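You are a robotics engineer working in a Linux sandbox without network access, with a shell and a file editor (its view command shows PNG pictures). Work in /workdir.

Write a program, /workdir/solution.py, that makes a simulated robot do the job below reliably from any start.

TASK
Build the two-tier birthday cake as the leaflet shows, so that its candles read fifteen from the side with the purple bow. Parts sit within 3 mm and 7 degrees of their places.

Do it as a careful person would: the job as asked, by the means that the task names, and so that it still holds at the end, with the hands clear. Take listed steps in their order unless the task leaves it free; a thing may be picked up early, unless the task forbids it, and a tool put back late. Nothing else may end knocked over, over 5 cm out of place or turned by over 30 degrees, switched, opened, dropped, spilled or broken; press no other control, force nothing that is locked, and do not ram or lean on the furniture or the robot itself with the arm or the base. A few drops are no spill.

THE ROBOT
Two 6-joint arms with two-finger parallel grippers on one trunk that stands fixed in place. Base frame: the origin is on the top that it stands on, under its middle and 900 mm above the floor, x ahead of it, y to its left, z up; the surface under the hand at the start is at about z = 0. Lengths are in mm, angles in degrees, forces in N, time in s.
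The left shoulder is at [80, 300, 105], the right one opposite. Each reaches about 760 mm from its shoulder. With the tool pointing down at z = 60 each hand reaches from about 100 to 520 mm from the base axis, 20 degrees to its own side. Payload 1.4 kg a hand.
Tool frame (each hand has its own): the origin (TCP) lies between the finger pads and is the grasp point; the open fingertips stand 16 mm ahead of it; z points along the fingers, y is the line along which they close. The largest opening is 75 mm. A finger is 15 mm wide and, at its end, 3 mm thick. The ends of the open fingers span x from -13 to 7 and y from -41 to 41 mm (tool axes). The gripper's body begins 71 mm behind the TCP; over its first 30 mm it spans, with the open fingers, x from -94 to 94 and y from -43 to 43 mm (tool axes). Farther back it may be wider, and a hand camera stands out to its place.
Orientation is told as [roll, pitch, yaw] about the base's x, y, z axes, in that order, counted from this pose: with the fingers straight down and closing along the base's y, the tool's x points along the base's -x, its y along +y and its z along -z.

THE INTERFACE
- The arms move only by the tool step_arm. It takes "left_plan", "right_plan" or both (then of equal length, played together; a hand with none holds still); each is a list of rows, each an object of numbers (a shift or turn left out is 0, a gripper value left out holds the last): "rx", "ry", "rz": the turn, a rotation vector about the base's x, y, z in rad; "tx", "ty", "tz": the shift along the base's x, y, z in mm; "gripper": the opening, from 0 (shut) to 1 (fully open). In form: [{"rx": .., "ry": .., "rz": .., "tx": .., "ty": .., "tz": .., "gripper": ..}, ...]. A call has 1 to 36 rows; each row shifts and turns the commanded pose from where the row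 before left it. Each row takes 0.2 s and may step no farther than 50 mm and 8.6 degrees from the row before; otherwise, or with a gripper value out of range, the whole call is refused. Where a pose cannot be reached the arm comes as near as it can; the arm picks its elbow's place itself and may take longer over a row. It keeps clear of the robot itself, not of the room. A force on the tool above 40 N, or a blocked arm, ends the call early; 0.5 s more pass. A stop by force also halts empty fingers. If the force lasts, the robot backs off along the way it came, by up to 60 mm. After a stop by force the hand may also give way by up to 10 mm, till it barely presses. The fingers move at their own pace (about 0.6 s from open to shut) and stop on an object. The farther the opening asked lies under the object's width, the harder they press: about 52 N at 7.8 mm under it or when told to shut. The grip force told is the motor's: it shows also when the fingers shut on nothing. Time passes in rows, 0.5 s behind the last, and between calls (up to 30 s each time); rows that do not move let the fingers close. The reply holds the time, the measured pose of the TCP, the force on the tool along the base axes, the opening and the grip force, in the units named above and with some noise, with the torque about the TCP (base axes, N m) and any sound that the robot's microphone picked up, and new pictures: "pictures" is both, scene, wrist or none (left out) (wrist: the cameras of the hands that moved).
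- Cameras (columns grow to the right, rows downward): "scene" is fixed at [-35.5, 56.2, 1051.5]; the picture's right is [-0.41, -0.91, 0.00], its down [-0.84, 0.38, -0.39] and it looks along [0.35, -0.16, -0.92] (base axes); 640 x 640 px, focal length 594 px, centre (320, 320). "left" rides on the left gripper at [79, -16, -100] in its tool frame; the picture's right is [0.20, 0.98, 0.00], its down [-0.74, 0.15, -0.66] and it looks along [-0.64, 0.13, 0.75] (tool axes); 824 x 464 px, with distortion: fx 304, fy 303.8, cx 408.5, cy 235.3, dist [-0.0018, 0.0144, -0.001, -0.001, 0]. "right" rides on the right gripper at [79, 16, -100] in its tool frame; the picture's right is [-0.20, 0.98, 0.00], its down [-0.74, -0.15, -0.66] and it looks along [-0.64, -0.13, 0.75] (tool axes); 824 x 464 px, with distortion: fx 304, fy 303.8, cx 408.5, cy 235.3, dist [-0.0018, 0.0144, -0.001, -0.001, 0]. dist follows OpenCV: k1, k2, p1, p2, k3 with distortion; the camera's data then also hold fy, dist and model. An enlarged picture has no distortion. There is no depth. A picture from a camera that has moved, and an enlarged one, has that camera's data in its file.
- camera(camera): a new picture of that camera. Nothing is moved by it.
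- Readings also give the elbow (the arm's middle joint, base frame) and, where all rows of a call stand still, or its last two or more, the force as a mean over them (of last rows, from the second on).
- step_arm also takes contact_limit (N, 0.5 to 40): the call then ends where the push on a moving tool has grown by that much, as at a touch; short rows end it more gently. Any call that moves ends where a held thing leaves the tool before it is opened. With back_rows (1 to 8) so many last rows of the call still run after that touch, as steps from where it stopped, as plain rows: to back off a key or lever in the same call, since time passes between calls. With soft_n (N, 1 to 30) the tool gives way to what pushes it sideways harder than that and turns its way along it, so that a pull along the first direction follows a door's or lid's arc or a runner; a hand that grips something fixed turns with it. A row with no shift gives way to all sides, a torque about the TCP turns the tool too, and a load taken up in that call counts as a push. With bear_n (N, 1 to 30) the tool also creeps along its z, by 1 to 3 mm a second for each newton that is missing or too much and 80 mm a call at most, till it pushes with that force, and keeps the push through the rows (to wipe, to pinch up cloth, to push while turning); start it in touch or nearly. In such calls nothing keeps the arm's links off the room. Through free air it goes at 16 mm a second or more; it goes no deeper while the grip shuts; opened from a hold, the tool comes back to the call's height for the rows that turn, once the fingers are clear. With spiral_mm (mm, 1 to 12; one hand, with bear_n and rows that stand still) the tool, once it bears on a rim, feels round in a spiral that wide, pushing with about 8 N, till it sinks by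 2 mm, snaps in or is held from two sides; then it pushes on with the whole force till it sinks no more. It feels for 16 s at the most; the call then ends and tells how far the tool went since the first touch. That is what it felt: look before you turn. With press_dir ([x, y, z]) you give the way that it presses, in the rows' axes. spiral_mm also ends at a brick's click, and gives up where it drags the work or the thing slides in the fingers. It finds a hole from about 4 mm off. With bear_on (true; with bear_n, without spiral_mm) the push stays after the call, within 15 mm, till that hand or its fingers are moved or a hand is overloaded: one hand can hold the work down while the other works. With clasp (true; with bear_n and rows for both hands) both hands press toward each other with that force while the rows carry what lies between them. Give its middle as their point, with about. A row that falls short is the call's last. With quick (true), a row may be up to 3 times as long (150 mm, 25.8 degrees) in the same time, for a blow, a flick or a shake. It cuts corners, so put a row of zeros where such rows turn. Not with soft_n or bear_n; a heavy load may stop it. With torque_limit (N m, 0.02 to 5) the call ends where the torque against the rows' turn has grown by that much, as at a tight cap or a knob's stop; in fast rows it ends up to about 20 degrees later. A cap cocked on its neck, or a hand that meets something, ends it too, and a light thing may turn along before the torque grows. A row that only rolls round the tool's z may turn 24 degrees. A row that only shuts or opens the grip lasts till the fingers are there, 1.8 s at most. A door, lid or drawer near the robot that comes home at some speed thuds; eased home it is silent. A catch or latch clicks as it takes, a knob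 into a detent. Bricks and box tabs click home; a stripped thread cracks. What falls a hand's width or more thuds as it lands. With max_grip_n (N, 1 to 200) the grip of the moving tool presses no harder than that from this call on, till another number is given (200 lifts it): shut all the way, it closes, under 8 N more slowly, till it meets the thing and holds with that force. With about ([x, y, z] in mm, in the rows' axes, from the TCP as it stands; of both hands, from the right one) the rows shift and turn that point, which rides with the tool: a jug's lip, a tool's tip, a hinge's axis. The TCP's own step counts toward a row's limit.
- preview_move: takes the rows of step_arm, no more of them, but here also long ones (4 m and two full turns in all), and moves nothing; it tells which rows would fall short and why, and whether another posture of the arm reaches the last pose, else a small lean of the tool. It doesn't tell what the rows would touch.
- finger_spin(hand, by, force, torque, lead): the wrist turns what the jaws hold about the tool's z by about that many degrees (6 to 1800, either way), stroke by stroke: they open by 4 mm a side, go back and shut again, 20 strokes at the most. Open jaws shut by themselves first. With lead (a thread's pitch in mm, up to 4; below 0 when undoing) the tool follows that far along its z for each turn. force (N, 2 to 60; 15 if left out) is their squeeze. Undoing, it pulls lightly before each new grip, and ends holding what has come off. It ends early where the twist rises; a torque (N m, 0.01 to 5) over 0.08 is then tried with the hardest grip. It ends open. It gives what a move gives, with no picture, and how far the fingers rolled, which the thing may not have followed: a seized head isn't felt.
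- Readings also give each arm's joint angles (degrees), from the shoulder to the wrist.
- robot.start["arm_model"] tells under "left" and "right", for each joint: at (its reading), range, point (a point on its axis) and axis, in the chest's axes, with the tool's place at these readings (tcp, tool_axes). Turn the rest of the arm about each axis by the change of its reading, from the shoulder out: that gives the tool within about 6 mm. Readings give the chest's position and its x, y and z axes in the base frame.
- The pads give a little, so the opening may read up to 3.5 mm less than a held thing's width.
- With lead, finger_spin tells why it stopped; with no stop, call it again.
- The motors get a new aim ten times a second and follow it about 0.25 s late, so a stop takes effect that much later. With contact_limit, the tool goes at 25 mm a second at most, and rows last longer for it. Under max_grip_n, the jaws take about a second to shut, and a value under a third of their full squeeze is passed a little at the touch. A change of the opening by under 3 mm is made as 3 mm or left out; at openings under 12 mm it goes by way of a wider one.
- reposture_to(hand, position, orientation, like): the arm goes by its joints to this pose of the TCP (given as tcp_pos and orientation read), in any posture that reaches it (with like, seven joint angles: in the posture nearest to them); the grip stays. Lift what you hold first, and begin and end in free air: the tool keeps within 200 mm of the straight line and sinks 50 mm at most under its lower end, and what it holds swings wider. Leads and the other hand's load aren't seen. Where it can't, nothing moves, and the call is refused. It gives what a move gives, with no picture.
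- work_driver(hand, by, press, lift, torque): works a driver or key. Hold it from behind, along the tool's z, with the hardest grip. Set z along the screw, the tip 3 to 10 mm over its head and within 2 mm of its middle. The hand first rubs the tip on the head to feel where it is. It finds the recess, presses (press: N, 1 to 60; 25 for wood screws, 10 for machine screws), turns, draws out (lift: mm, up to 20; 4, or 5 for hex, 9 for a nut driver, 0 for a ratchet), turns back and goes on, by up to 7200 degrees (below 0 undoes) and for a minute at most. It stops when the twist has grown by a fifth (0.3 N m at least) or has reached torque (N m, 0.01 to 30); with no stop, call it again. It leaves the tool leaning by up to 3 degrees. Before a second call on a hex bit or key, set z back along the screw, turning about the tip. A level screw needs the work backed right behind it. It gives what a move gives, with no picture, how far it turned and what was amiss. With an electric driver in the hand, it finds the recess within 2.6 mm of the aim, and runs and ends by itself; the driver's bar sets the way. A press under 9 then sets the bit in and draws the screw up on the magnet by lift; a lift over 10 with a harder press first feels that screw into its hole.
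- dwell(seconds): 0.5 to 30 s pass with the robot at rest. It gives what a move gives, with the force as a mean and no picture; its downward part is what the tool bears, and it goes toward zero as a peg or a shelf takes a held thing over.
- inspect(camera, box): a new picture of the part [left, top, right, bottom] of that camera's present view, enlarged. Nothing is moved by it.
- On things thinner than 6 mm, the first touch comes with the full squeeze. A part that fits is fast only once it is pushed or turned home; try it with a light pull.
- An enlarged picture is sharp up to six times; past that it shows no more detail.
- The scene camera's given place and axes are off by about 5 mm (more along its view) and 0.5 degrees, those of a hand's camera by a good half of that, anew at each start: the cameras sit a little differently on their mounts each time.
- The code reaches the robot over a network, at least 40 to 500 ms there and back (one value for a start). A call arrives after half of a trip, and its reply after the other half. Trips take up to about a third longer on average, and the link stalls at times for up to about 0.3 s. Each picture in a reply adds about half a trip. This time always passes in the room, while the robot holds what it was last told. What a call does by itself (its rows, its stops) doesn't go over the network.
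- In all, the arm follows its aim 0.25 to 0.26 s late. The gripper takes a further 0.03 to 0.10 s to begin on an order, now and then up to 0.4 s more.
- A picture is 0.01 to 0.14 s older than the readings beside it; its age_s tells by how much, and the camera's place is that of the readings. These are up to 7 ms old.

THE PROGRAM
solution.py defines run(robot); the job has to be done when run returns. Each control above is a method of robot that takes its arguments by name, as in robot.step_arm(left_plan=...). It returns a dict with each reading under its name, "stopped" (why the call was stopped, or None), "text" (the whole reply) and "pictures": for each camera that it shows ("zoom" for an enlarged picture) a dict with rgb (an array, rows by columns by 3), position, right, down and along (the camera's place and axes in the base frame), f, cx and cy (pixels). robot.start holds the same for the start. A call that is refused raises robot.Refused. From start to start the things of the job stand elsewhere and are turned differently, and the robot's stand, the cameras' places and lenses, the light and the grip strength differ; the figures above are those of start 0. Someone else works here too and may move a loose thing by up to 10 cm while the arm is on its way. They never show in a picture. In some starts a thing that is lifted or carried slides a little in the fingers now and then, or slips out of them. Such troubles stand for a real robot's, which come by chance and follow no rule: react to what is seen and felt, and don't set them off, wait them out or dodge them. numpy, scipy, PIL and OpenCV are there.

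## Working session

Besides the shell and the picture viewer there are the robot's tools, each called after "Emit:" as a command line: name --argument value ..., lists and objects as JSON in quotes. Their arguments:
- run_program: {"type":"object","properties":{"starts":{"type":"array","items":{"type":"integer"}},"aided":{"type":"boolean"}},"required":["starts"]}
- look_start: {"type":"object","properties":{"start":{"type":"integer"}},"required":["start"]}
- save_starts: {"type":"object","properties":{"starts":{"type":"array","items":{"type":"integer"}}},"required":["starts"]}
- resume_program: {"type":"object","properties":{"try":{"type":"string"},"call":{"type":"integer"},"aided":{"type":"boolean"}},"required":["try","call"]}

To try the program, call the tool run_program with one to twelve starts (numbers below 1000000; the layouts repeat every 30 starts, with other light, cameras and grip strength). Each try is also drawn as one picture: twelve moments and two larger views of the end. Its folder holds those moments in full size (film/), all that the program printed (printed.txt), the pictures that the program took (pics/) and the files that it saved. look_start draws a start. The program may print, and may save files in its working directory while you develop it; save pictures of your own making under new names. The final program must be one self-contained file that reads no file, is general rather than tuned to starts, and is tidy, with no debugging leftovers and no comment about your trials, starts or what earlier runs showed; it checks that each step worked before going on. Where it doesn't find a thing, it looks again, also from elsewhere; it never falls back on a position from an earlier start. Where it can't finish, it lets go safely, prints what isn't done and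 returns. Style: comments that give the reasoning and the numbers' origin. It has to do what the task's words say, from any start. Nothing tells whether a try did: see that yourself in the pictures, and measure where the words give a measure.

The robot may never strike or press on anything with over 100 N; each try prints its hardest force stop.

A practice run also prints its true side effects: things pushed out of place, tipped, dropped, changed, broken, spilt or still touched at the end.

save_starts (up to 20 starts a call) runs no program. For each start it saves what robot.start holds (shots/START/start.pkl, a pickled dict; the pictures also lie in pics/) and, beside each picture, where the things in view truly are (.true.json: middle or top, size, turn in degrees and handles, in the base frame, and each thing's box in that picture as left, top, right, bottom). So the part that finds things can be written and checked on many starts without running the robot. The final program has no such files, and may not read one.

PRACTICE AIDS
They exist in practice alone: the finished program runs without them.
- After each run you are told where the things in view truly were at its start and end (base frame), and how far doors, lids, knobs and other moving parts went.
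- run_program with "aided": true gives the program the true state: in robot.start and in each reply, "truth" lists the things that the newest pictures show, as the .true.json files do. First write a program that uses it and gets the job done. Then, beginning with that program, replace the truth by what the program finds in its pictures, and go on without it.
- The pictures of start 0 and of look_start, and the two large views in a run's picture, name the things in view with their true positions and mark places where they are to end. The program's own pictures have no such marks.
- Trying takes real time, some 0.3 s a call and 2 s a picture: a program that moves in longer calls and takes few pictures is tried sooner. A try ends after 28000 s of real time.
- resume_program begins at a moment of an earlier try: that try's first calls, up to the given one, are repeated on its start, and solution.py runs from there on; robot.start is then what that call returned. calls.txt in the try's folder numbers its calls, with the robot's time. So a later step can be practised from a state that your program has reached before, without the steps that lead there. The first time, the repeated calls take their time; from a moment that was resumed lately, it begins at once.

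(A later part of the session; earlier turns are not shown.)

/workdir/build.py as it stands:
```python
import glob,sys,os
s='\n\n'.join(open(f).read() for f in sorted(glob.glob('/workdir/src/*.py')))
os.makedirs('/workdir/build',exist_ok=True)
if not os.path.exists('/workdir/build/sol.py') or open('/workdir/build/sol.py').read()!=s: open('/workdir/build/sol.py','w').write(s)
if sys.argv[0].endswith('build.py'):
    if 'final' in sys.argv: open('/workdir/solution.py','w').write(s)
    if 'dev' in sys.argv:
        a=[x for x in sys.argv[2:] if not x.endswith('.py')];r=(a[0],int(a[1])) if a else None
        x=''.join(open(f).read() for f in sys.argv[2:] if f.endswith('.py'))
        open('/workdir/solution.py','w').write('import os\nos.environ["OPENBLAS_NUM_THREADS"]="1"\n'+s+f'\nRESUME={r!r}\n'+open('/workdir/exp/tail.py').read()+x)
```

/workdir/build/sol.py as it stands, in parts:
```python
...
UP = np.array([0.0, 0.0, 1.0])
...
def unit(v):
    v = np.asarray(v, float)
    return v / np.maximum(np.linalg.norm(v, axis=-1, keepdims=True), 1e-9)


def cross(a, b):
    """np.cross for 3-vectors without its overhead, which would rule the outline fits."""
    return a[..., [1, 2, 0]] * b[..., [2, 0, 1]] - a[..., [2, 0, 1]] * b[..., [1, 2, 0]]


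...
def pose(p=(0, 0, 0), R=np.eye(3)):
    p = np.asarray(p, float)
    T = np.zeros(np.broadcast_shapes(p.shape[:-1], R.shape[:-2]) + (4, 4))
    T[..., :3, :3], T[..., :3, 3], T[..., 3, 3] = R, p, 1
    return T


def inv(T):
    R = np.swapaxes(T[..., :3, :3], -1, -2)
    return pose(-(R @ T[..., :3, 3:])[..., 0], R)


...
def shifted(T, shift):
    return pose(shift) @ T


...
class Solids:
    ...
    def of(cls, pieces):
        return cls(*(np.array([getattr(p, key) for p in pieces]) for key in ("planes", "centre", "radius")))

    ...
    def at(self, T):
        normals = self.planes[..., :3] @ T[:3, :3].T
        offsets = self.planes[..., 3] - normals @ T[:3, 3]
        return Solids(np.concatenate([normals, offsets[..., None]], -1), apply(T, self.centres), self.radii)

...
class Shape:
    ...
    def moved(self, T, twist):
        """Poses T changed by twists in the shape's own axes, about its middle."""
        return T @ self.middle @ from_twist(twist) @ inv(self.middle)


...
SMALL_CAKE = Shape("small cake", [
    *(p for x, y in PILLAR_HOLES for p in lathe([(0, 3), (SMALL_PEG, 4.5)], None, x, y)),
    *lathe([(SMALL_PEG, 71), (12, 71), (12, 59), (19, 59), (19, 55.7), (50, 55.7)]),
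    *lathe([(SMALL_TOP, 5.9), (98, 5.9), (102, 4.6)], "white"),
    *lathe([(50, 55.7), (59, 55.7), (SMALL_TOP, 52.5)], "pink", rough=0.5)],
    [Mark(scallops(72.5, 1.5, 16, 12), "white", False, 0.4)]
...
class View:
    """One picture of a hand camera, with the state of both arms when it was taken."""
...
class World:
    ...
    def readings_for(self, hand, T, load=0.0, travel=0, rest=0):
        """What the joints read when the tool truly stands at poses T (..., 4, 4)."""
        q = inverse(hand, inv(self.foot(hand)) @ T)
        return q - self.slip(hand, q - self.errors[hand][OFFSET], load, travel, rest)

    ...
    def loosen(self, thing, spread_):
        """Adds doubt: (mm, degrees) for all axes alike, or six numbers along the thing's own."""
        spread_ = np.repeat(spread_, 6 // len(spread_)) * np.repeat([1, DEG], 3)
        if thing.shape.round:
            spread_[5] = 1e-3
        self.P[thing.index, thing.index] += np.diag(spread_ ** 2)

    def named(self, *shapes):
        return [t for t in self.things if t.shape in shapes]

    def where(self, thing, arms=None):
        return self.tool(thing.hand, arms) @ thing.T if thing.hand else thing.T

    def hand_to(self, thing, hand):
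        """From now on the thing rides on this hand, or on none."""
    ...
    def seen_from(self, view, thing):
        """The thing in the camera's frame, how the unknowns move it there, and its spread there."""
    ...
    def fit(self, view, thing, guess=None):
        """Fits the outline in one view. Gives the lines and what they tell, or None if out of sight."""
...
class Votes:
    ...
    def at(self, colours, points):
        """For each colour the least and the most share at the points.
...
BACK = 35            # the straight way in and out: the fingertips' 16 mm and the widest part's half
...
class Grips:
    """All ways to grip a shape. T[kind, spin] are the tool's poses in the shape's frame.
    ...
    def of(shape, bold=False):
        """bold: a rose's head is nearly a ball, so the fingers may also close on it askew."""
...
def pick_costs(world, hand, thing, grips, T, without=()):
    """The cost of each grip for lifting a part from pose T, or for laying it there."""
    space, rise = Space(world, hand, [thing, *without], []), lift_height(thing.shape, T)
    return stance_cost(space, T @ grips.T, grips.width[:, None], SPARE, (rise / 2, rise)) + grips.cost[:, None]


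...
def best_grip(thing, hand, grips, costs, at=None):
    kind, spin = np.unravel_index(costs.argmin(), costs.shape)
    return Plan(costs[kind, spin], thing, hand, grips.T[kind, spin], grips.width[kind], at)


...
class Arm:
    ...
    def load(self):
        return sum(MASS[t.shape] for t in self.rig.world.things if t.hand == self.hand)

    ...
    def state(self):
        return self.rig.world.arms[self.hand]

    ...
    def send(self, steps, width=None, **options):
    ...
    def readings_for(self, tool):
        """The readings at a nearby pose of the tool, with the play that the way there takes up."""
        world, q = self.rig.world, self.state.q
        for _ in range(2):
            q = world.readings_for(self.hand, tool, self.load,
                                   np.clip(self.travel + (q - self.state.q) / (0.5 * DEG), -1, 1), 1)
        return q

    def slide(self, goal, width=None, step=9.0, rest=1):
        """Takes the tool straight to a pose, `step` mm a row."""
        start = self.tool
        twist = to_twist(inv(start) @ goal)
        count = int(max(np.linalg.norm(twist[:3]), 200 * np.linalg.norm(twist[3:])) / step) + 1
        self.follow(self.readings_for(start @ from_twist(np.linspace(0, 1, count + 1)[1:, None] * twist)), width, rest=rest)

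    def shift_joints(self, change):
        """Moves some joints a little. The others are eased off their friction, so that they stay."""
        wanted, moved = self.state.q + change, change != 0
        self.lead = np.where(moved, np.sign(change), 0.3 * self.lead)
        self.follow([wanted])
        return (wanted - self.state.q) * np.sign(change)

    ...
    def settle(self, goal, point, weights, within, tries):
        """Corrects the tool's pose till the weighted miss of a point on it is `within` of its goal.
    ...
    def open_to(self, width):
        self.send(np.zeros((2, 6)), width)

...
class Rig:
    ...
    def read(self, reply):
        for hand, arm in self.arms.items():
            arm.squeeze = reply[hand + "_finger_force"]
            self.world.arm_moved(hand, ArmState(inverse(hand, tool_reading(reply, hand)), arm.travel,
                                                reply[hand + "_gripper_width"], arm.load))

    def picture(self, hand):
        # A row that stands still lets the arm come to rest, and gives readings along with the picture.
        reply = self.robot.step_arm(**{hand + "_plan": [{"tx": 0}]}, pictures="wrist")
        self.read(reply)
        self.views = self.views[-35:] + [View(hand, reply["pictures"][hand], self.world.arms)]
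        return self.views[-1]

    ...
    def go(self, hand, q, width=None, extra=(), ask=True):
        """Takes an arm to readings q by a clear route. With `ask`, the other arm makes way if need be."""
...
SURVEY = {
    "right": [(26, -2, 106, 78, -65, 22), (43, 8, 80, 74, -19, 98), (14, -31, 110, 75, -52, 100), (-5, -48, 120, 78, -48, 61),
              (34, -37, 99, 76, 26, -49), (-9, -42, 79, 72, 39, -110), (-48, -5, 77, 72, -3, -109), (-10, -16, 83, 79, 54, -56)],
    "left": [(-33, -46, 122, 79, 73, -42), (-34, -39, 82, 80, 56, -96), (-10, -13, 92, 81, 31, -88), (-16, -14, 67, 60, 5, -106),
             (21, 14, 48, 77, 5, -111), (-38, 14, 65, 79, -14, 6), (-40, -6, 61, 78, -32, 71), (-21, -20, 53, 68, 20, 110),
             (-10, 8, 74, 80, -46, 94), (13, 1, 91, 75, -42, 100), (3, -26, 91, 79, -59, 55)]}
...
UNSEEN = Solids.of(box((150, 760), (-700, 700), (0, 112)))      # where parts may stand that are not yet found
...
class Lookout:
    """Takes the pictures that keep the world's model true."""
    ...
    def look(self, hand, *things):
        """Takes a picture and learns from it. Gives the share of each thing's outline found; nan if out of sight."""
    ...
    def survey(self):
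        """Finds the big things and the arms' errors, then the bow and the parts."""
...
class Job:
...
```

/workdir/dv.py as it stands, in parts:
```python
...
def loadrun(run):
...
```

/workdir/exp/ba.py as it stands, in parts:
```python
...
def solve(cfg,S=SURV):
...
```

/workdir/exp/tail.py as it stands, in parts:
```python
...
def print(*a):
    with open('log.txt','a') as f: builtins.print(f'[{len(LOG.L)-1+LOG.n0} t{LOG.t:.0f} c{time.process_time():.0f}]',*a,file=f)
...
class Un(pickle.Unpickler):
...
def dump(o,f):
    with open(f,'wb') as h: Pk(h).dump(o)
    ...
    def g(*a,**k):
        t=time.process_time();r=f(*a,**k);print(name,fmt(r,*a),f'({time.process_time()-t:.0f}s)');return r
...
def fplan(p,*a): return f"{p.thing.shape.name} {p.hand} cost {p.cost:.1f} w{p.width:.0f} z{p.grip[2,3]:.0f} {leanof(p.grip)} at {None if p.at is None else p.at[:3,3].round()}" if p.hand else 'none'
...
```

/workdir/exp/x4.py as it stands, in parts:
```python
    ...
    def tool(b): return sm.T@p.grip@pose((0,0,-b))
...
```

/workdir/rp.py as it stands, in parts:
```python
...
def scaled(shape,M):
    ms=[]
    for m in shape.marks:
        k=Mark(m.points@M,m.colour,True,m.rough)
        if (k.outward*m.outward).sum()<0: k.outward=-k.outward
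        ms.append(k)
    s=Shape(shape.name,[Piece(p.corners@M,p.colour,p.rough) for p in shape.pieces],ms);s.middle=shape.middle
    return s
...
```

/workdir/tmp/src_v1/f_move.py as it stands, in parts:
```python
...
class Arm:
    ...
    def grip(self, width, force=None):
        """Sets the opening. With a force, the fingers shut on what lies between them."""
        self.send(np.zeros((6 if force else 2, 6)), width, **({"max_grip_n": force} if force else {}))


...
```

```bash
cd /workdir; for s in 66 70 74 64 60 68 63 61 65 69; do echo "=== $s"; grep "SHUT\|lost\|shot \(shut\|dwelt\|lift r\)" runs/015_start$s/log.txt | cut -d']' -f2- | sed 's/\.0,/,/g; s/shot//' | cut -c1-150; done
```

```text
=== 66
 SHUT 9 6 [(10.1, 3.6), (10.1, 4.0), (10.1, 4.1), (10.1, 4.6), (10.1, 4.0)]
  shut r 10.1 4.7 [ 336. -428.  119.] [([338, -425, 73.0], 0, -90.0)]
  lift r 10.1 3.8 [ 335. -426.  135.] [([335, -423, 80.0], 1, -95.0)]
  dwelt r 10.1 3.5 [ 334. -426.  136.] [([334, -424, 73.0], 0, -95.0)]
 SHUT 8.5 6.5 [(10.5, 3.4), (10.5, 3.2), (10.5, 3.4), (10.5, 4.0), (10.5, 3.6)]
  shut r 10.5 4.0 [ 338. -431.  118.] [([339, -427, 73.0], 1, -96.0)]
  lift r 10.1 4.2 [ 336. -429.  135.] [([335, -425, 84.0], 1, -100.0)]
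  dwelt r 10.1 3.9 [ 335. -428.  136.] [([334, -425, 73.0], 0, -101.0)]
 SHUT 8 7 [(10.1, 4.9), (10.1, 4.7), (10.1, 3.6), (10.1, 4.5), (10.1, 4.5)]
  shut r 10.1 4.6 [ 340. -432.  119.] [([340, -428, 73.0], 0, -101.0)]
  lift r 10.1 3.9 [ 339. -430.  136.] [([338, -427, 83.0], 1, -106.0)]
  dwelt r 10.1 3.4 [ 340. -428.  136.] [([338, -426, 73.0], 0, -106.0)]
 SHUT 7 7.5 [(10.9, 5.4), (10.5, 4.5), (10.5, 4.4), (10.5, 4.3), (10.5, 4.1)]
  shut r 10.5 4.4 [ 340. -430.  117.] [([340, -426, 73.0], 1, -107.0)]
  lift r 10.1 3.9 [ 340. -428.  135.] [([339, -425, 85.0], 1, -111.0)]
  dwelt r 9.8 4.7 [ 336. -425.  133.] [([334, -422, 82.0], 1, -112.0)]
=== 70
 SHUT 9 6 [(9.8, 3.3), (10.1, 3.9), (10.1, 3.7), (10.1, 4.1), (10.1, 3.7)]
  shut r 10.1 4.1 [ 337. -435.  105.] [([335, -438, 73.0], 0, -90.0)]
  lift r 10.1 3.7 [ 332. -433.  119.] [([329, -436, 86.0], 1, -90.0)]
  dwelt r 10.1 4.0 [ 334. -430.  122.] [([331, -434, 89.0], 0, -90.0)]
 SHUT 8.5 6.5 [(10.5, 2.1), (10.9, 4.1), (10.9, 4.0), (10.9, 4.0), (10.5, 4.0)]
  shut r 10.5 3.7 [ 334. -432.  104.] [([332, -436, 73.0], 0, -92.0)]
  lift r 10.5 2.7 [ 328. -429.  117.] [([326, -432, 80.0], 1, -96.0)]
  dwelt r 10.5 1.5 [ 329. -427.  120.] [([327, -432, 73.0], 0, -96.0)]
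 SHUT 8 7 [(9.4, 3.2), (9.8, 4.6), (9.8, 4.9), (9.8, 4.2), (9.8, 4.5)]
  shut r 9.8 4.5 [ 336. -434.  103.] [([333, -437, 73.0], 0, -97.0)]
  lift r 9.8 4.5 [ 331. -432.  118.] [([327, -435, 87.0], 1, -97.0)]
  dwelt r 9.8 4.8 [ 328. -429.  121.] [([324, -433, 89.0], 1, -97.0)]
 SHUT 7 7.5 [(9.8, 5.2), (9.8, 4.9), (9.8, 5.1), (9.8, 4.6), (9.8, 5.0)]
  shut r 9.8 4.6 [ 331. -431.  102.] [([329, -435, 73.0], 0, -97.0)]
  lift r 9.8 4.9 [ 326. -429.  118.] [([323, -433, 88.0], 1, -97.0)]
  dwelt r 9.8 4.1 [ 324. -425.  118.] [([321, -430, 88.0], 1, -97.0)]
=== 74
 SHUT 9 6 [(10.4, 4.4), (10.5, 4.1), (10.5, 4.6), (10.4, 4.0), (10.5, 4.7)]
  shut r 10.4 3.6 [ 310. -346.  104.] [([311, -347, 73.0], 0, -92.0)]
  lift r 10.4 3.7 [ 307. -347.  120.] [([307, -348, 85.0], 1, -97.0)]
  dwelt r 10.2 3.2 [ 307. -346.  120.] [([306, -349, 74.0], 1, -97.0)]
 SHUT 8.5 6.5 [(10.4, 4.0), (10.4, 4.3), (10.5, 4.3), (10.5, 4.6), (10.5, 3.9)]
  shut r 10.5 4.1 [ 305. -347.  104.] [([306, -349, 73.0], 1, -97.0)]
  lift r 10.4 3.2 [ 303. -348.  123.] [([303, -350, 85.0], 1, -102.0)]
  dwelt r 9.9 3.7 [ 301. -347.  123.] [([300, -349, 76.0], 2, -102.0)]
 SHUT 8 7 [(10, 5.6), (10, 5.2), (10, 5.1), (9.9, 4.7), (9.9, 4.8)]
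  shut r 9.9 5.1 [ 300. -346.  105.] [([301, -348, 73.0], 0, -102.0)]
  lift r 9.9 4.2 [ 298. -347.  123.] [([298, -349, 91.0], 1, -102.0)]
  dwelt r 9.9 5.1 [ 297. -344.  123.] [([298, -348, 91.0], 1, -102.0)]
 SHUT 7 7.5 [(10.2, 6.1), (10, 5.3), (10, 5.3), (10, 5.8), (10, 5.8)]
  shut r 10.0 5.6 [ 298. -344.  104.] [([299, -347, 73.0], 1, -102.0)]
  lift r 9.9 4.8 [ 295. -345.  120.] [([296, -348, 88.0], 1, -103.0)]
  dwelt r 9.9 4.7 [ 295. -342.  122.] [([296, -346, 90.0], 1, -103.0)]
=== 64
 SHUT 0 5 [(10.7, 4.3), (10.9, 4.7), (10.9, 4.4), (10.9, 4.4), (11.1, 5.7)]
  shut r 10.9 5.3 [ 308. -436.  113.] [([311, -436, 73.0], 1, -93.0)]
  lift r 10.5 2.3 [ 303. -434.  129.] [([305, -434, 79.0], 1, -97.0)]
  dwelt r 10.4 1.5 [ 303. -434.  130.] [([304, -434, 73.0], 0, -97.0)]
 SHUT 0 6 [(10.4, 4.8), (10.4, 4.4), (10.4, 4.3), (10.4, 5.0), (10.4, 4.6)]
  shut r 10.4 4.5 [ 309. -437.  114.] [([312, -438, 73.0], 1, -97.0)]
  lift r 10.0 3.2 [ 305. -436.  132.] [([307, -437, 88.0], 1, -102.0)]
  dwelt r 10.0 2.9 [ 304. -432.  131.] [([306, -434, 87.0], 1, -102.0)]
 SHUT 0 7 [(9.9, 5.7), (9.9, 5.4), (9.9, 5.5), (9.9, 5.1), (9.9, 5.3)]
  shut r 9.9 4.4 [ 310. -433.  112.] [([312, -434, 73.0], 0, -102.0)]
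  lift r 9.9 4.7 [ 305. -432.  129.] [([307, -433, 89.0], 1, -102.0)]
  dwelt r 9.9 4.6 [ 304. -429.  128.] [([305, -431, 88.0], 1, -102.0)]
 SHUT 0 7.9 [(10.5, 6.1), (10.4, 5.0), (10.2, 5.2), (10.2, 4.7), (10.2, 4.8)]
  shut r 10.2 4.6 [ 304. -430.  113.] [([307, -432, 73.0], 0, -100.0)]
  lift r 9.9 5.1 [ 301. -428.  130.] [([303, -432, 89.0], 1, -101.0)]
  dwelt r 9.9 5.5 [ 299. -427.  128.] [([301, -430, 87.0], 2, -101.0)]
=== 60
 SHUT 0 5 [(10.2, 2.4), (10.2, 3.5), (10.2, 3.0), (10.2, 3.8), (10.2, 3.5)]
  shut r 10.2 3.6 [ 338. -387.  109.] [([335, -387, 73.0], 0, -91.0)]
  lift r 10.2 3.3 [ 335. -385.  124.] [([331, -385, 87.0], 1, -91.0)]
  dwelt r 10.2 3.2 [ 337. -383.  125.] [([333, -384, 89.0], 0, -91.0)]
 SHUT 0 6 [(10.2, 29.3), (10.2, 4.8), (10.2, 4.1), (10.2, 4.6), (10.2, 4.6)]
  shut r 10.2 5.1 [ 336. -386.  108.] [([332, -386, 73.0], 0, -92.0)]
  lift r 9.9 4.0 [ 332. -384.  126.] [([327, -385, 90.0], 1, -93.0)]
  dwelt r 9.9 3.9 [ 331. -381.  124.] [([326, -382, 88.0], 1, -93.0)]
 SHUT 0 7 [(11.2, 17.4), (10.6, 3.8), (10.6, 3.7), (10.6, 2.9), (10.6, 3.1)]
  shut r 10.6 3.5 [ 334. -384.  109.] [([329, -384, 73.0], 0, -92.0)]
  lift r 9.9 3.7 [ 331. -384.  126.] [([324, -384, 88.0], 2, -96.0)]
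  dwelt r 9.9 4.0 [ 327. -380.  126.] [([320, -379, 87.0], 3, -97.0)]
 SHUT 0 7.9 [(11.6, 7.7), (10.9, 4.9), (9.6, 18.5), (8.6, 9.0), (8.6, 9.0)]
  shut r 8.6 8.9 [ 331. -381.  108.] [([327, -382, 73.0], 0, -97.0)]
  lift r 8.6 8.8 [ 330. -380.  127.] [([324, -382, 92.0], 1, -98.0)]
  dwelt r 8.6 8.6 [ 325. -375.  125.] [([319, -375, 89.0], 2, -98.0)]
=== 68
 SHUT 0 5 [(10.3, 4.1), (10.3, 4.2), (10.3, 3.9), (10.3, 4.0), (10.3, 4.6)]
  shut r 10.3 4.3 [ 338. -221.  108.] [([339, -224, 73.0], 1, -90.0)]
  lift r 10.1 3.2 [ 337. -223.  127.] [([338, -225, 87.0], 1, -95.0)]
  dwelt r 10.1 3.3 [ 337. -222.  129.] [([338, -225, 79.0], 1, -95.0)]
 SHUT 0 6 [(10.1, 3.9), (10.1, 4.2), (10.3, 4.2), (10.3, 4.9), (10.3, 5.4)]
  shut r 10.3 5.1 [ 335. -222.  109.] [([337, -225, 73.0], 1, -95.0)]
  lift r 10.1 3.2 [ 334. -223.  126.] [([335, -226, 86.0], 1, -100.0)]
  dwelt r 10.1 3.5 [ 334. -220.  128.] [([335, -224, 88.0], 1, -100.0)]
 SHUT 0 7 [(10.1, 3.7), (10.1, 3.8), (10.1, 4.2), (10.1, 3.8), (10.1, 4.3)]
  shut r 10.1 4.3 [ 335. -222.  110.] [([337, -226, 73.0], 0, -99.0)]
  lift r 10.1 4.1 [ 335. -223.  127.] [([336, -227, 90.0], 0, -99.0)]
  dwelt r 10.1 4.2 [ 336. -220.  130.] [([338, -225, 93.0], 0, -99.0)]
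 SHUT 0 7.9 [(8.5, 25.6), (7.4, 19.8), (6.5, 8.4), (6.5, 8.1), (6.5, 7.9)]
  shut r 6.5 8.2 [ 337. -220.  109.] [([339, -224, 73.0], 0, -99.0)]
  lift r 6.5 8.3 [ 337. -220.  129.] [([338, -224, 91.0], 1, -100.0)]
  dwelt r 6.5 7.8 [ 337. -217.  130.] [([338, -222, 93.0], 1, -100.0)]
=== 63
 SHUT 0 4 [(10.9, 2.2), (10.9, 2.3), (10.9, 2.3), (10.9, 2.1), (10.9, 1.9)]
  shut r 10.9 2.1 [ 334. -320.  108.] [([332, -321, 73.0], 0, -89.0)]
  lift r 10.9 2.9 [ 333. -320.  126.] [([332, -321, 74.0], 1, -94.0)]
  dwelt r 8.3 5.8 [ 333. -322.  130.] [([331, -325, 73.0], 0, -94.0)]
 SHUT 0 5.5 [(8.3, 20.0), (6.1, 47.1), (5.8, 6.2), (6.1, 6.7), (6.1, 6.6)]
  shut r 6.1 6.7 [ 332. -319.  108.] [([334, -324, 73.0], 0, -94.0)]
  lift r 6.1 6.9 [ 330. -319.  125.] [([331, -324, 89.0], 0, -94.0)]
  dwelt r 6.1 6.8 [ 330. -317.  124.] [([331, -323, 89.0], 1, -94.0)]
 SHUT 0 6.5 [(5.8, 3.6), (5.8, 4.7), (6.1, 4.9), (6.1, 5.6), (6.1, 5.3)]
  shut r 6.1 5.3 [ 334. -320.  108.] [([332, -321, 73.0], 0, -95.0)]
  lift r 6.1 5.6 [ 331. -320.  124.] [([329, -321, 89.0], 0, -95.0)]
  dwelt r 6.1 5.2 [ 328. -318.  124.] [([325, -320, 90.0], 1, -95.0)]
 SHUT 0 7.5 [(5.8, 4.5), (5.8, 5.2), (6.1, 5.6), (6.1, 5.9), (6.1, 5.9)]
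  shut r 6.1 5.9 [ 336. -319.  109.] [([334, -319, 73.0], 0, -94.0)]
  lift r 5.8 6.1 [ 332. -319.  124.] [([329, -319, 88.0], 0, -93.0)]
  dwelt r 5.8 5.6 [ 330. -316.  125.] [([327, -317, 90.0], 1, -94.0)]
=== 61
 lost
 lost
 SHUT 9.0 200 [(7, 42.3), (9.8, 0.0), (9.8, 0.0), (9.8, 0.1), (9.8, 0.1)]
  shut r 9.8 0.0 [ 319. -247.  111.] [([318, -251, 73.0], 0, -86.0)]
  lift r 9.8 0.1 [ 323. -248.  136.] [([319, -250, 73.0], 0, -86.0)]
  dwelt r 9.8 0.2 [ 328. -244.  147.] [([322, -245, 73.0], 0, -87.0)]
 SHUT 8.6 200 [(9.4, 0.0), (9.4, 0.0), (9.4, 0.0), (9.4, 0.1), (9.4, 0.1)]
  shut r 9.4 0.1 [ 321. -245.  113.] [([319, -248, 73.0], 0, -87.0)]
  lift r 9.4 0.1 [ 328. -248.  141.] [([320, -247, 73.0], 0, -87.0)]
  dwelt r 9.4 0.0 [ 333. -242.  151.] [([320, -247, 73.0], 0, -87.0)]
=== 65
 lost
=== 69
 lost
 lost
 SHUT 9.0 200 [(9.2, 3.5), (9.2, 3.9), (8.9, 3.6), (9.2, 4.4), (9.2, 4.0)]
  shut r 9.2 4.5 [ 317. -289.  113.] [([317, -294, 73.0], 0, -87.0)]
  lift r 8.6 1.4 [ 316. -290.  130.] [([315, -294, 73.0], 1, -91.0)]
  dwelt r 8.6 1.7 [ 317. -293.  135.] [([317, -300, 73.0], 0, -92.0)]
 lost
```

```bash
cd /workdir; cat > tmp/t3.py <<'E'
from rp import *
LOG=None
def gn(w,v,t,d,r,free=(1,1,0),sp=(1,1,1,1,1,2)):
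    e=cross(d,UP);x=np.array([r,1.,1.]);P=w.P.copy();w.loosen(t,sp);guess=None
    for it in range(4):
        M=np.eye(3)-(1-x[0])*np.outer(d,d)-(1-x[1])*np.outer(e,e)-(1-x[2])*np.outer(UP,UP)
        t.shape=scaled(SMALL_CAKE,M);l=w.fit(v,t,guess)
        if l is None: break
        off=l.J[:,:3];J=np.c_[l.J,(off@d)*(l.points@d)/x[0],(off@e)*(l.points@e)/x[1],off[:,2]*(l.points[:,2]-51),np.ones(l.count)]
        pr=np.zeros((10,10));pr[:6,:6]=np.linalg.inv(l.spread);pr[6:9,6:9]=np.diag([1/(.1*f+1e-4)**2 for f in free]);pr[9,9]=10
        wt=l.trust/l.noise**2*min(1,25/l.count);x0=np.r_[l.twist,0,x[1]-1,x[2]-1,0]
        dx=np.linalg.solve((J.T*wt)@J+pr,J.T@(wt*l.edges)-pr@x0);x+=dx[6:9]
        T=w.seen_from(v,t)[0];guess=t.shape.moved(T,l.twist+dx[:6])
    t.shape=SMALL_CAKE;w.P=P
    return x,l
if __name__=='__main__':
  for s in (66,70,74,64,60):
    run=f'015_start{s}';L=loadrun(run);print('==',s);d=None;last=''
    for line in open(f'runs/{run}/log.txt'):
        if 'SHUT' in line: print(line.split('SHUT')[1][:8])
        if 'shot' not in line: continue
        n=int(line[1:].split()[0]);tag,h=line.split('shot ')[1].split()[:2];h='right' if h=='r' else 'left';w=Un(open(f'runs/{run}/w{n}.pkl','rb')).load()
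        if tag in('dwelt',) or (tag=='free' and last=='free'): continue
        last=tag
        v=View(h,L[n][2]['pictures'][h],w.arms);sm=w.named(SMALL_CAKE)[0];op=w.arms['right'].width
        if tag=='shut' or d is None: d=unit((inv(w.where(sm))@w.tool('right'))[:3,1]*(1,1,0))
        best=max((gn(w,v,sm,d,r,sp=(2,2,3,1.5,1.5,3)) for r in ((.75,.82,.9) if op<13 else (.9,1))),key=lambda b:b[1].share if b[1] is not None else -1)
        if best[1] is not None: print('  ',n,tag,h[0],op,'%.3f'%(op/12),best[0].round(3)[:2].tolist(),'%.2f'%best[1].share,(best[1].twist*[1,1,1,57,57,57]).round(1))
E
python3 - <<'E'
exec(open('/workdir/tmp/t3.py').read())
E
```

```text
== 66
   57 free r 26.1 2.175 [1.0, 0.999] 0.85 [ 0.  -0.   0.  -0.1 -0.   0. ]
 9 6 [(1
   71 shut r 10.1 0.842 [0.862, 1.008] 0.81 [-0.5 -0.3 -0.2 -0.3  0.2  0.3]
   73 lift r 10.1 0.842 [0.871, 1.008] 0.80 [ 1.3 -2.2 -5.9 -0.7 -0.4 -5.1]
   74 lift l 10.1 0.842 [0.888, 1.005] 0.80 [-1.8 -3.8 -7.5  0.7 -0.1 -4.6]
   83 open r 26.1 2.175 [0.993, 0.988] 0.82 [ 0.7  1.2  0.7 -0.1 -0.1 -5.6]
   86 free r 26.1 2.175 [1.001, 0.999] 0.84 [ 0.2 -0.3  0.1 -0.1 -0.  -0.1]
 8.5 6.5
   100 shut r 10.5 0.875 [0.875, 1.006] 0.81 [ 0.1 -0.5  0.4 -0.6  0.2 -0.1]
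   102 lift r 10.1 0.842 [0.866, 0.999] 0.84 [ 0.8 -0.8 -4.7 -0.1 -0.  -4.3]
   103 lift l 10.1 0.842 [0.875, 1.009] 0.81 [-1.1 -2.2 -3.4  0.8 -0.  -4.6]
   112 open r 26.1 2.175 [0.991, 0.984] 0.82 [ 0.2  0.7  0.2  0.1 -0.1 -4.8]
   115 free r 26.1 2.175 [1.002, 1.0] 0.83 [-0.1  0.2 -0.2  0.1  0.  -0.1]
 8 7 [(1
   129 shut r 10.1 0.842 [0.856, 1.019] 0.82 [-0.  -0.7 -0.1 -0.3 -0.6  0. ]
   131 lift r 10.1 0.842 [0.872, 1.007] 0.86 [ 0.3 -1.8 -4.8 -0.4 -0.  -4.6]
   132 lift l 10.1 0.842 [0.874, 1.013] 0.84 [-2.  -3.  -4.7  0.6  0.2 -4.5]
   141 open r 26.1 2.175 [1.006, 1.009] 0.87 [ 0.8  0.1 -0.7 -0.  -0.  -5.6]
   144 free r 26.1 2.175 [1.004, 1.0] 0.86 [-0.2  0.4 -0.3  0.2  0.1 -0.1]
 7 7.5 [
   158 shut r 10.5 0.875 [0.873, 1.009] 0.82 [-1.1 -1.5  0.3 -0.6  0.3 -0.3]
   160 lift r 10.1 0.842 [0.868, 1.004] 0.84 [-0.3 -1.9 -3.9 -0.4 -0.4 -4.7]
   161 lift l 10.1 0.842 [0.87, 1.021] 0.89 [-1.7 -3.2 -2.9  0.1 -0.1 -4.7]
   170 open r 25.7 2.142 [1.009, 1.001] 0.86 [-0.3 -0.8 -1.1  0.1 -0.  -3.7]
   173 free r 25.7 2.142 [1.003, 0.997] 0.87 [-0.7  0.5 -0.1  0.4  0.2 -3.9]
== 70
   57 free r 26.1 2.175 [0.996, 1.004] 0.86 [ 0.3 -0.3  0.4 -0.2 -0.1 -0.2]
 9 6 [(9
   74 shut r 10.1 0.842 [0.853, 1.017] 0.79 [-0.1  0.1 -0.4 -0.2 -0.1  0.1]
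   76 lift r 10.1 0.842 [0.854, 1.014] 0.81 [-0.1 -0.2 -0.2 -0.1  0.2 -0.2]
   77 lift l 10.1 0.842 [0.859, 1.066] 0.86 [-1.2 -2.1  0.   0.1  0.  -1.5]
   86 open r 26.1 2.175 [1.01, 1.018] 0.79 [ 2.5 -0.8 -1.1 -0.2  0.1 -1.4]
   89 free r 26.1 2.175 [0.999, 1.006] 0.85 [ 0.1 -0.1  0.3  0.   0.1 -0.1]
 8.5 6.5
   103 shut r 10.5 0.875 [0.906, 1.011] 0.86 [-0.5 -0.6 -0.3 -0.2  0.1 -0. ]
   105 lift r 10.5 0.875 [0.908, 0.996] 0.84 [ 0.3 -1.5 -5.   0.3  0.4 -4.8]
   106 lift l 10.5 0.875 [0.923, 1.013] 0.78 [-1.5 -0.9 -6.7 -0.2  0.4 -4.1]
   115 open r 25.7 2.142 [0.989, 0.984] 0.83 [-0.9 -0.4  1.   0.   0.1 -5. ]
   118 free r 25.7 2.142 [0.995, 1.001] 0.85 [ 0.3 -0.5  0.4 -0.1 -0.  -0.2]
 8 7 [(9
   132 shut r 9.8 0.817 [0.834, 1.022] 0.83 [ 0.   0.  -0.2 -0.4 -0.3 -0.1]
   134 lift r 9.8 0.817 [0.834, 1.02] 0.84 [-0.2  0.4 -0.3 -0.4 -0.1 -0.2]
   135 lift l 9.8 0.817 [0.834, 1.107] 0.89 [-1.  -1.2  0.5 -0.7 -0.6 -1.3]
   144 open r 25.7 2.142 [0.998, 1.018] 0.79 [ 3.7 -0.1 -1.   0.   0.1 -0.7]
   147 free r 25.7 2.142 [0.994, 1.008] 0.86 [ 0.1 -0.2  0.3  0.   0.1 -0.1]
 7 7.5 [
   161 shut r 9.8 0.817 [0.836, 1.026] 0.81 [-0.2 -0.6  0.2 -0.7 -0.2 -0.2]
   163 lift r 9.8 0.817 [0.835, 1.024] 0.81 [-0.1 -1.   0.4 -0.5 -0.  -0.2]
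   164 lift l 9.8 0.817 [0.836, 1.116] 0.85 [-1.2 -2.   1.2 -0.8 -0.5 -1.5]
   173 open r 25.7 2.142 [1.005, 1.021] 0.78 [ 4.6 -0.4  3.9 -3.1 -2.3 -0.2]
   176 free r 25.7 2.142 [1.008, 1.023] 0.85 [ 4.1 -0.1  3.8 -3.1 -2.3 -0.2]
== 74
   56 free r 26.4 2.200 [0.998, 1.0] 0.85 [ 0.1 -0.2  0.2 -0.1 -0.1 -0.1]
 9 6 [(1
   70 shut r 10.4 0.867 [0.862, 1.022] 0.80 [-0.4 -0.7  0.1 -0.4 -0.8 -0. ]
   72 lift r 10.4 0.867 [0.887, 0.998] 0.84 [-0.5 -1.4 -3.7 -0.   0.  -4.7]
   73 lift l 10.4 0.867 [0.903, 1.047] 0.84 [-1.  -1.6 -5.7  0.8  0.3 -5. ]
   82 open r 25.7 2.142 [1.001, 0.998] 0.81 [ 3.8  2.  -0.1 -0.   0.1 -5.3]
   85 free r 25.7 2.142 [0.997, 1.003] 0.86 [ 0.4 -0.3  0.4 -0.1 -0.  -0.2]
 8.5 6.5
   99 shut r 10.5 0.875 [0.863, 1.007] 0.86 [ 0.4 -0.8  0.5 -0.7  0.4  0. ]
   101 lift r 10.4 0.867 [0.89, 0.994] 0.84 [ 1.2 -1.2 -5.1 -0.4 -0.4 -4.6]
   102 lift l 10.4 0.867 [0.899, 1.045] 0.89 [-0.4 -0.8 -7.3  0.4 -0.  -4.5]
   111 open r 26.2 2.183 [1.009, 1.002] 0.81 [ 4.5  2.4 -0.8  0.3  0.1 -5. ]
   114 free r 26.2 2.183 [1.002, 1.002] 0.88 [ 0.2 -0.3  0.4 -0.   0.  -0.2]
 8 7 [(1
   128 shut r 9.9 0.825 [0.844, 1.021] 0.85 [-0.1 -0.2  0.  -0.4 -0.3 -0.1]
   130 lift r 9.9 0.825 [0.843, 1.022] 0.85 [-0.2 -0.  -0.1 -0.4 -0.3 -0.2]
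   131 lift l 9.9 0.825 [0.855, 1.074] 0.89 [-1.1 -1.  -0.   0.9  0.4  0.2]
   140 open r 25.8 2.150 [1.0, 1.008] 0.80 [ 2.4  0.4 -0.4 -0.1 -0.1 -0.7]
   143 free r 25.8 2.150 [1.0, 1.001] 0.86 [ 0.2 -0.3  0.3  0.   0.  -0.1]
 7 7.5 [
   157 shut r 10.0 0.833 [0.84, 1.031] 0.80 [-0.5 -0.3 -0.4 -0.5 -0.8  0.1]
   159 lift r 9.9 0.825 [0.842, 1.016] 0.86 [-0.8 -0.4 -0.5 -0.2 -0.  -1. ]
   160 lift l 9.9 0.825 [0.851, 1.069] 0.87 [-1.8 -0.3 -0.3  0.8  0.4 -1.2]
   169 open r 25.8 2.150 [0.998, 1.004] 0.81 [ 1.8  0.6  0.  -0.1 -0.1 -1.9]
   172 free r 25.8 2.150 [1.002, 1.004] 0.87 [ 0.5 -0.3  0.6  0.   0.3 -1.2]
== 64
   57 free r 26.0 2.167 [0.998, 1.004] 0.85 [ 0.2 -0.4  0.2 -0.2 -0.2 -0.1]
 0 5 [(1
   71 shut r 10.9 0.908 [0.879, 0.997] 0.78 [ 0.1 -0.4  0.  -0.9  0.9  0.1]
   73 lift r 10.5 0.875 [0.902, 0.988] 0.81 [ 1.2 -0.6 -7.5  0.   0.4 -4.7]
   74 lift l 10.5 0.875 [0.907, 0.999] 0.75 [-0.9 -3.  -8.5  0.6  0.4 -5. ]
   83 open r 25.7 2.142 [0.99, 0.984] 0.82 [ 1.   2.4  0.3 -0.1  0.  -5.3]
   86 free r 25.7 2.142 [0.996, 1.002] 0.85 [ 0.6 -0.6  0.6 -0.2 -0.2 -0.3]
 0 6 [(1
   100 shut r 10.4 0.867 [0.855, 1.01] 0.83 [-1.  -1.   0.2 -0.7  0.3  0.2]
   102 lift r 10.0 0.833 [0.868, 1.002] 0.83 [-0.3 -1.3 -1.1 -0.2 -0.2 -4.1]
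   103 lift l 10.0 0.833 [0.879, 1.011] 0.84 [-2.3 -1.4  0.1 -0.1  0.1 -4.8]
   112 open r 26.2 2.183 [1.009, 1.015] 0.77 [ 1.6 -1.6 -1.2 -0.2 -0.  -5.4]
   115 free r 26.2 2.183 [0.997, 0.999] 0.84 [ 0.5 -0.6  0.6 -0.  -0.  -0.3]
 0 7 [(9
   129 shut r 9.9 0.825 [0.84, 1.018] 0.80 [-1.7 -1.1  0.  -0.5 -0.2  0.2]
   131 lift r 9.9 0.825 [0.839, 1.017] 0.79 [-1.7 -1.3  0.1 -0.6 -0.1  0.2]
   132 lift l 9.9 0.825 [0.845, 1.017] 0.85 [-3.5 -1.   1.7 -0.2  0.3 -0.1]
   141 open r 25.8 2.150 [1.002, 1.009] 0.81 [ 2.6 -1.1 -0.7 -0.3 -0.1  2.2]
   144 free r 25.8 2.150 [0.998, 1.002] 0.85 [ 0.3 -0.5  0.5 -0.1 -0.1  0. ]
 0 7.9 [
   159 shut r 10.2 0.850 [0.852, 1.018] 0.80 [ 0.6  0.2  0.  -0.6 -0.3  0. ]
   161 lift r 9.9 0.825 [0.843, 1.014] 0.81 [ 1.2 -0.1  0.1 -0.1 -0.8 -0.9]
   162 lift l 9.9 0.825 [0.847, 1.014] 0.86 [-0.1  0.2  2.3  0.1 -0.4 -1.3]
   171 open r 25.8 2.150 [1.007, 1.016] 0.82 [ 4.5  1.  -1.  -0.2 -0.  -1.5]
   174 free r 25.8 2.150 [1.008, 1.007] 0.86 [ 0.2  0.2  0.4 -0.   0.6 -0.8]
== 60
   57 free r 25.7 2.142 [1.003, 1.003] 0.82 [-0.1  0.1 -0.1  0.1  0.1 -0. ]
 0 5 [(1
   72 shut r 10.2 0.850 [0.869, 1.009] 0.77 [ 0.3  0.  -0.3 -0.2 -0.1  0.1]
   74 lift r 10.2 0.850 [0.871, 1.01] 0.77 [ 0.1  0.1 -0.5 -0.3  0.1  0.1]
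   75 lift l 10.2 0.850 [0.894, 1.009] 0.91 [-1.3 -1.2  1.   0.   0.1  0.2]
   84 open r 26.1 2.175 [1.008, 1.01] 0.72 [ 3.3  0.9 -0.9  0.1 -0.1 -0.9]
   87 free r 26.1 2.175 [1.001, 1.002] 0.83 [ 0.  -0.1 -0.1  0.  -0.  -0.1]
 0 6 [(1
   104 shut r 10.2 0.850 [0.847, 1.024] 0.77 [ 0.5 -0.1  0.  -0.7 -0.3  0.1]
   106 lift r 9.9 0.825 [0.858, 1.024] 0.76 [ 0.9 -0.1 -0.1 -0.5 -0.9 -1.1]
   107 lift l 9.9 0.825 [0.879, 1.009] 0.89 [-0.8  0.3  1.4 -0.  -0.3 -1.1]
   116 open r 26.1 2.175 [1.009, 1.011] 0.72 [ 2.7  0.2 -0.9  0.1 -0.  -1. ]
   119 free r 26.1 2.175 [1.001, 1.002] 0.83 [ 0.1 -0.2  0.1  0.1 -0.  -0.1]
 0 7 [(1
   135 shut r 10.6 0.883 [0.872, 1.013] 0.77 [ 0.3  0.6 -0.5 -0.5 -0.1  0.2]
   137 lift r 9.9 0.825 [0.864, 1.006] 0.77 [ 1.4 -0.3 -1.7 -0.5 -1.  -4. ]
   138 lift l 9.9 0.825 [0.882, 1.008] 0.90 [-0.8 -0.7 -0.3 -0.2 -0.5 -3.7]
   147 open r 26.1 2.175 [1.009, 1.012] 0.77 [ 2.6 -0.4 -1.  -0.1 -0.  -4.4]
   150 free r 26.1 2.175 [1.001, 0.999] 0.84 [ 0.2 -0.2  0.2  0.1 -0.  -0.2]
 0 7.9 [
   165 shut r 8.6 0.717 [0.747, 1.032] 0.78 [-0.6 -0.1 -0.3 -0.8 -0.4  0.6]
   167 lift r 8.6 0.717 [0.75, 1.043] 0.76 [-0.6  0.4 -0.7 -1.1 -0.7 -0.6]
   168 lift l 8.6 0.717 [0.777, 1.024] 0.90 [-0.8  1.5  0.7 -0.5  0.1 -0.9]
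   177 open r 25.7 2.142 [0.972, 0.978] 0.63 [ 0.3  0.4  0.5 -0.7 -1.9  1.1]
   180 free r 25.7 2.142 [0.938, 1.024] 0.81 [ 1.6 -1.4  3.4 -2.4 -3.  -0.3]
```

```bash
cd /workdir; cat > exp/x4.py <<'E'

SETS=[[(8.9,7,200),(8.7,7,200),(8.5,7,200),(8.3,7,200),(8.1,7,200)],[(8.5,7,8.5),(8.5,7,10),(8.5,7,13),(8.1,7,10),(8.1,7,13)],
      [(8.5,7.9,0),(8.1,7.9,0),(8.1,7.9,0),(7.6,7.9,0),(7.6,7.9,0)],[(8.3,6,7.9),(7.6,6,7.9),(8.1,7.5,9),(7.6,7.5,9),(8.3,7,-10)]]
SURVEY.pop('left')
def _run(robot):
    s=int(os.getcwd().split('start')[-1]);kind=s%4
    Lookout.find_bow=Lookout.cover=Lookout.find_missing=lambda *a:None
    job=Job(robot);job.eyes.survey();w=job.world;rig=job.rig;sm=w.named(SMALL_CAKE)[0];g=Grips.of(SMALL_CAKE);h='right';arm=job.arms[h]
    lean=np.degrees(np.arccos(-g.T[:,0,2,2]));seat=sm.T@pose()
    p=best_grip(sm,h,g,pick_costs(w,h,sm,g,sm.T)+np.where(np.abs(lean-30)<1,0,50)[:,None]+20*(((sm.T@g.T)[...,0,2])<0.3));print(fplan(p))
    def tool(b): return sm.T@p.grip@pose((0,0,-b))
    def shot(tag,hand=h):
        v=rig.picture(hand);r=LOG.L[-1][2];t=[t for t in r['truth'] if t['name']=='small pink cake']
        vv=rig.views;rig.views=[];dump(w,f'w{len(LOG.L)-1}.pkl');rig.views=vv
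        print('shot',tag,hand[0],r[h+'_gripper_width'],r[h+'_finger_force'],np.round(r[h+'_tcp_pos']),[(x['centre'],x['tilt'],x['yaw']) for x in t])
    rig.go(h,w.readings_for(h,tool(BACK)),26,[UNSEEN.at(pose((0,0,-30)))])
    def watch(n):
        f=[(arm.state.width,arm.squeeze)]
        for _ in range(n): arm.send(np.zeros((1,6)));f.append((arm.state.width,arm.squeeze))
        return f
    for ask,most,more in SETS[kind]:
        try:
            w.loosen(sm,(2,2,.3,.2,.2,2))
            for b in (BACK/2,0):
                job.eyes.look(h,sm);arm.slide(tool(b),26);arm.settle(tool(b),np.zeros(3),np.diag([1,1,.7,25,25,25]),2.5 if b else 1.5,3)
            shot('free');T0=sm.T.copy();start=arm.tool
            arm.open_to(15.5)
            arm.send(np.zeros((2,6)),ask,max_grip_n=most);f=watch(3)
            if more: arm.send(np.zeros((1,6)),ask if more<0 else None,max_grip_n=abs(more));f+=['|']+watch(4)
            print('SHUT',ask,most,more,f);w.hand_to(sm,h)
            arm.slide(shifted(arm.tool,16*UP),step=5);up=arm.tool
            for d in (1,-1,0): arm.slide(shifted(up,(0,12*d,0)),step=12,rest=0)
            LOG.dwell(seconds=8);shot('dwelt')
            arm.slide(shifted(start,-1*UP),step=5)
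        except Setback as e: print('lost')
        if sm.hand: w.hand_to(sm,None)
        sm.T=T0;arm.shift_joints(np.zeros(6));arm.send(np.zeros((3,6)),26,max_grip_n=200);arm.slide(tool(BACK))
    job.eyes.look(h,sm);shot('free')
E
python3 build.py dev exp/x4.py
```

```text
(no output)
```

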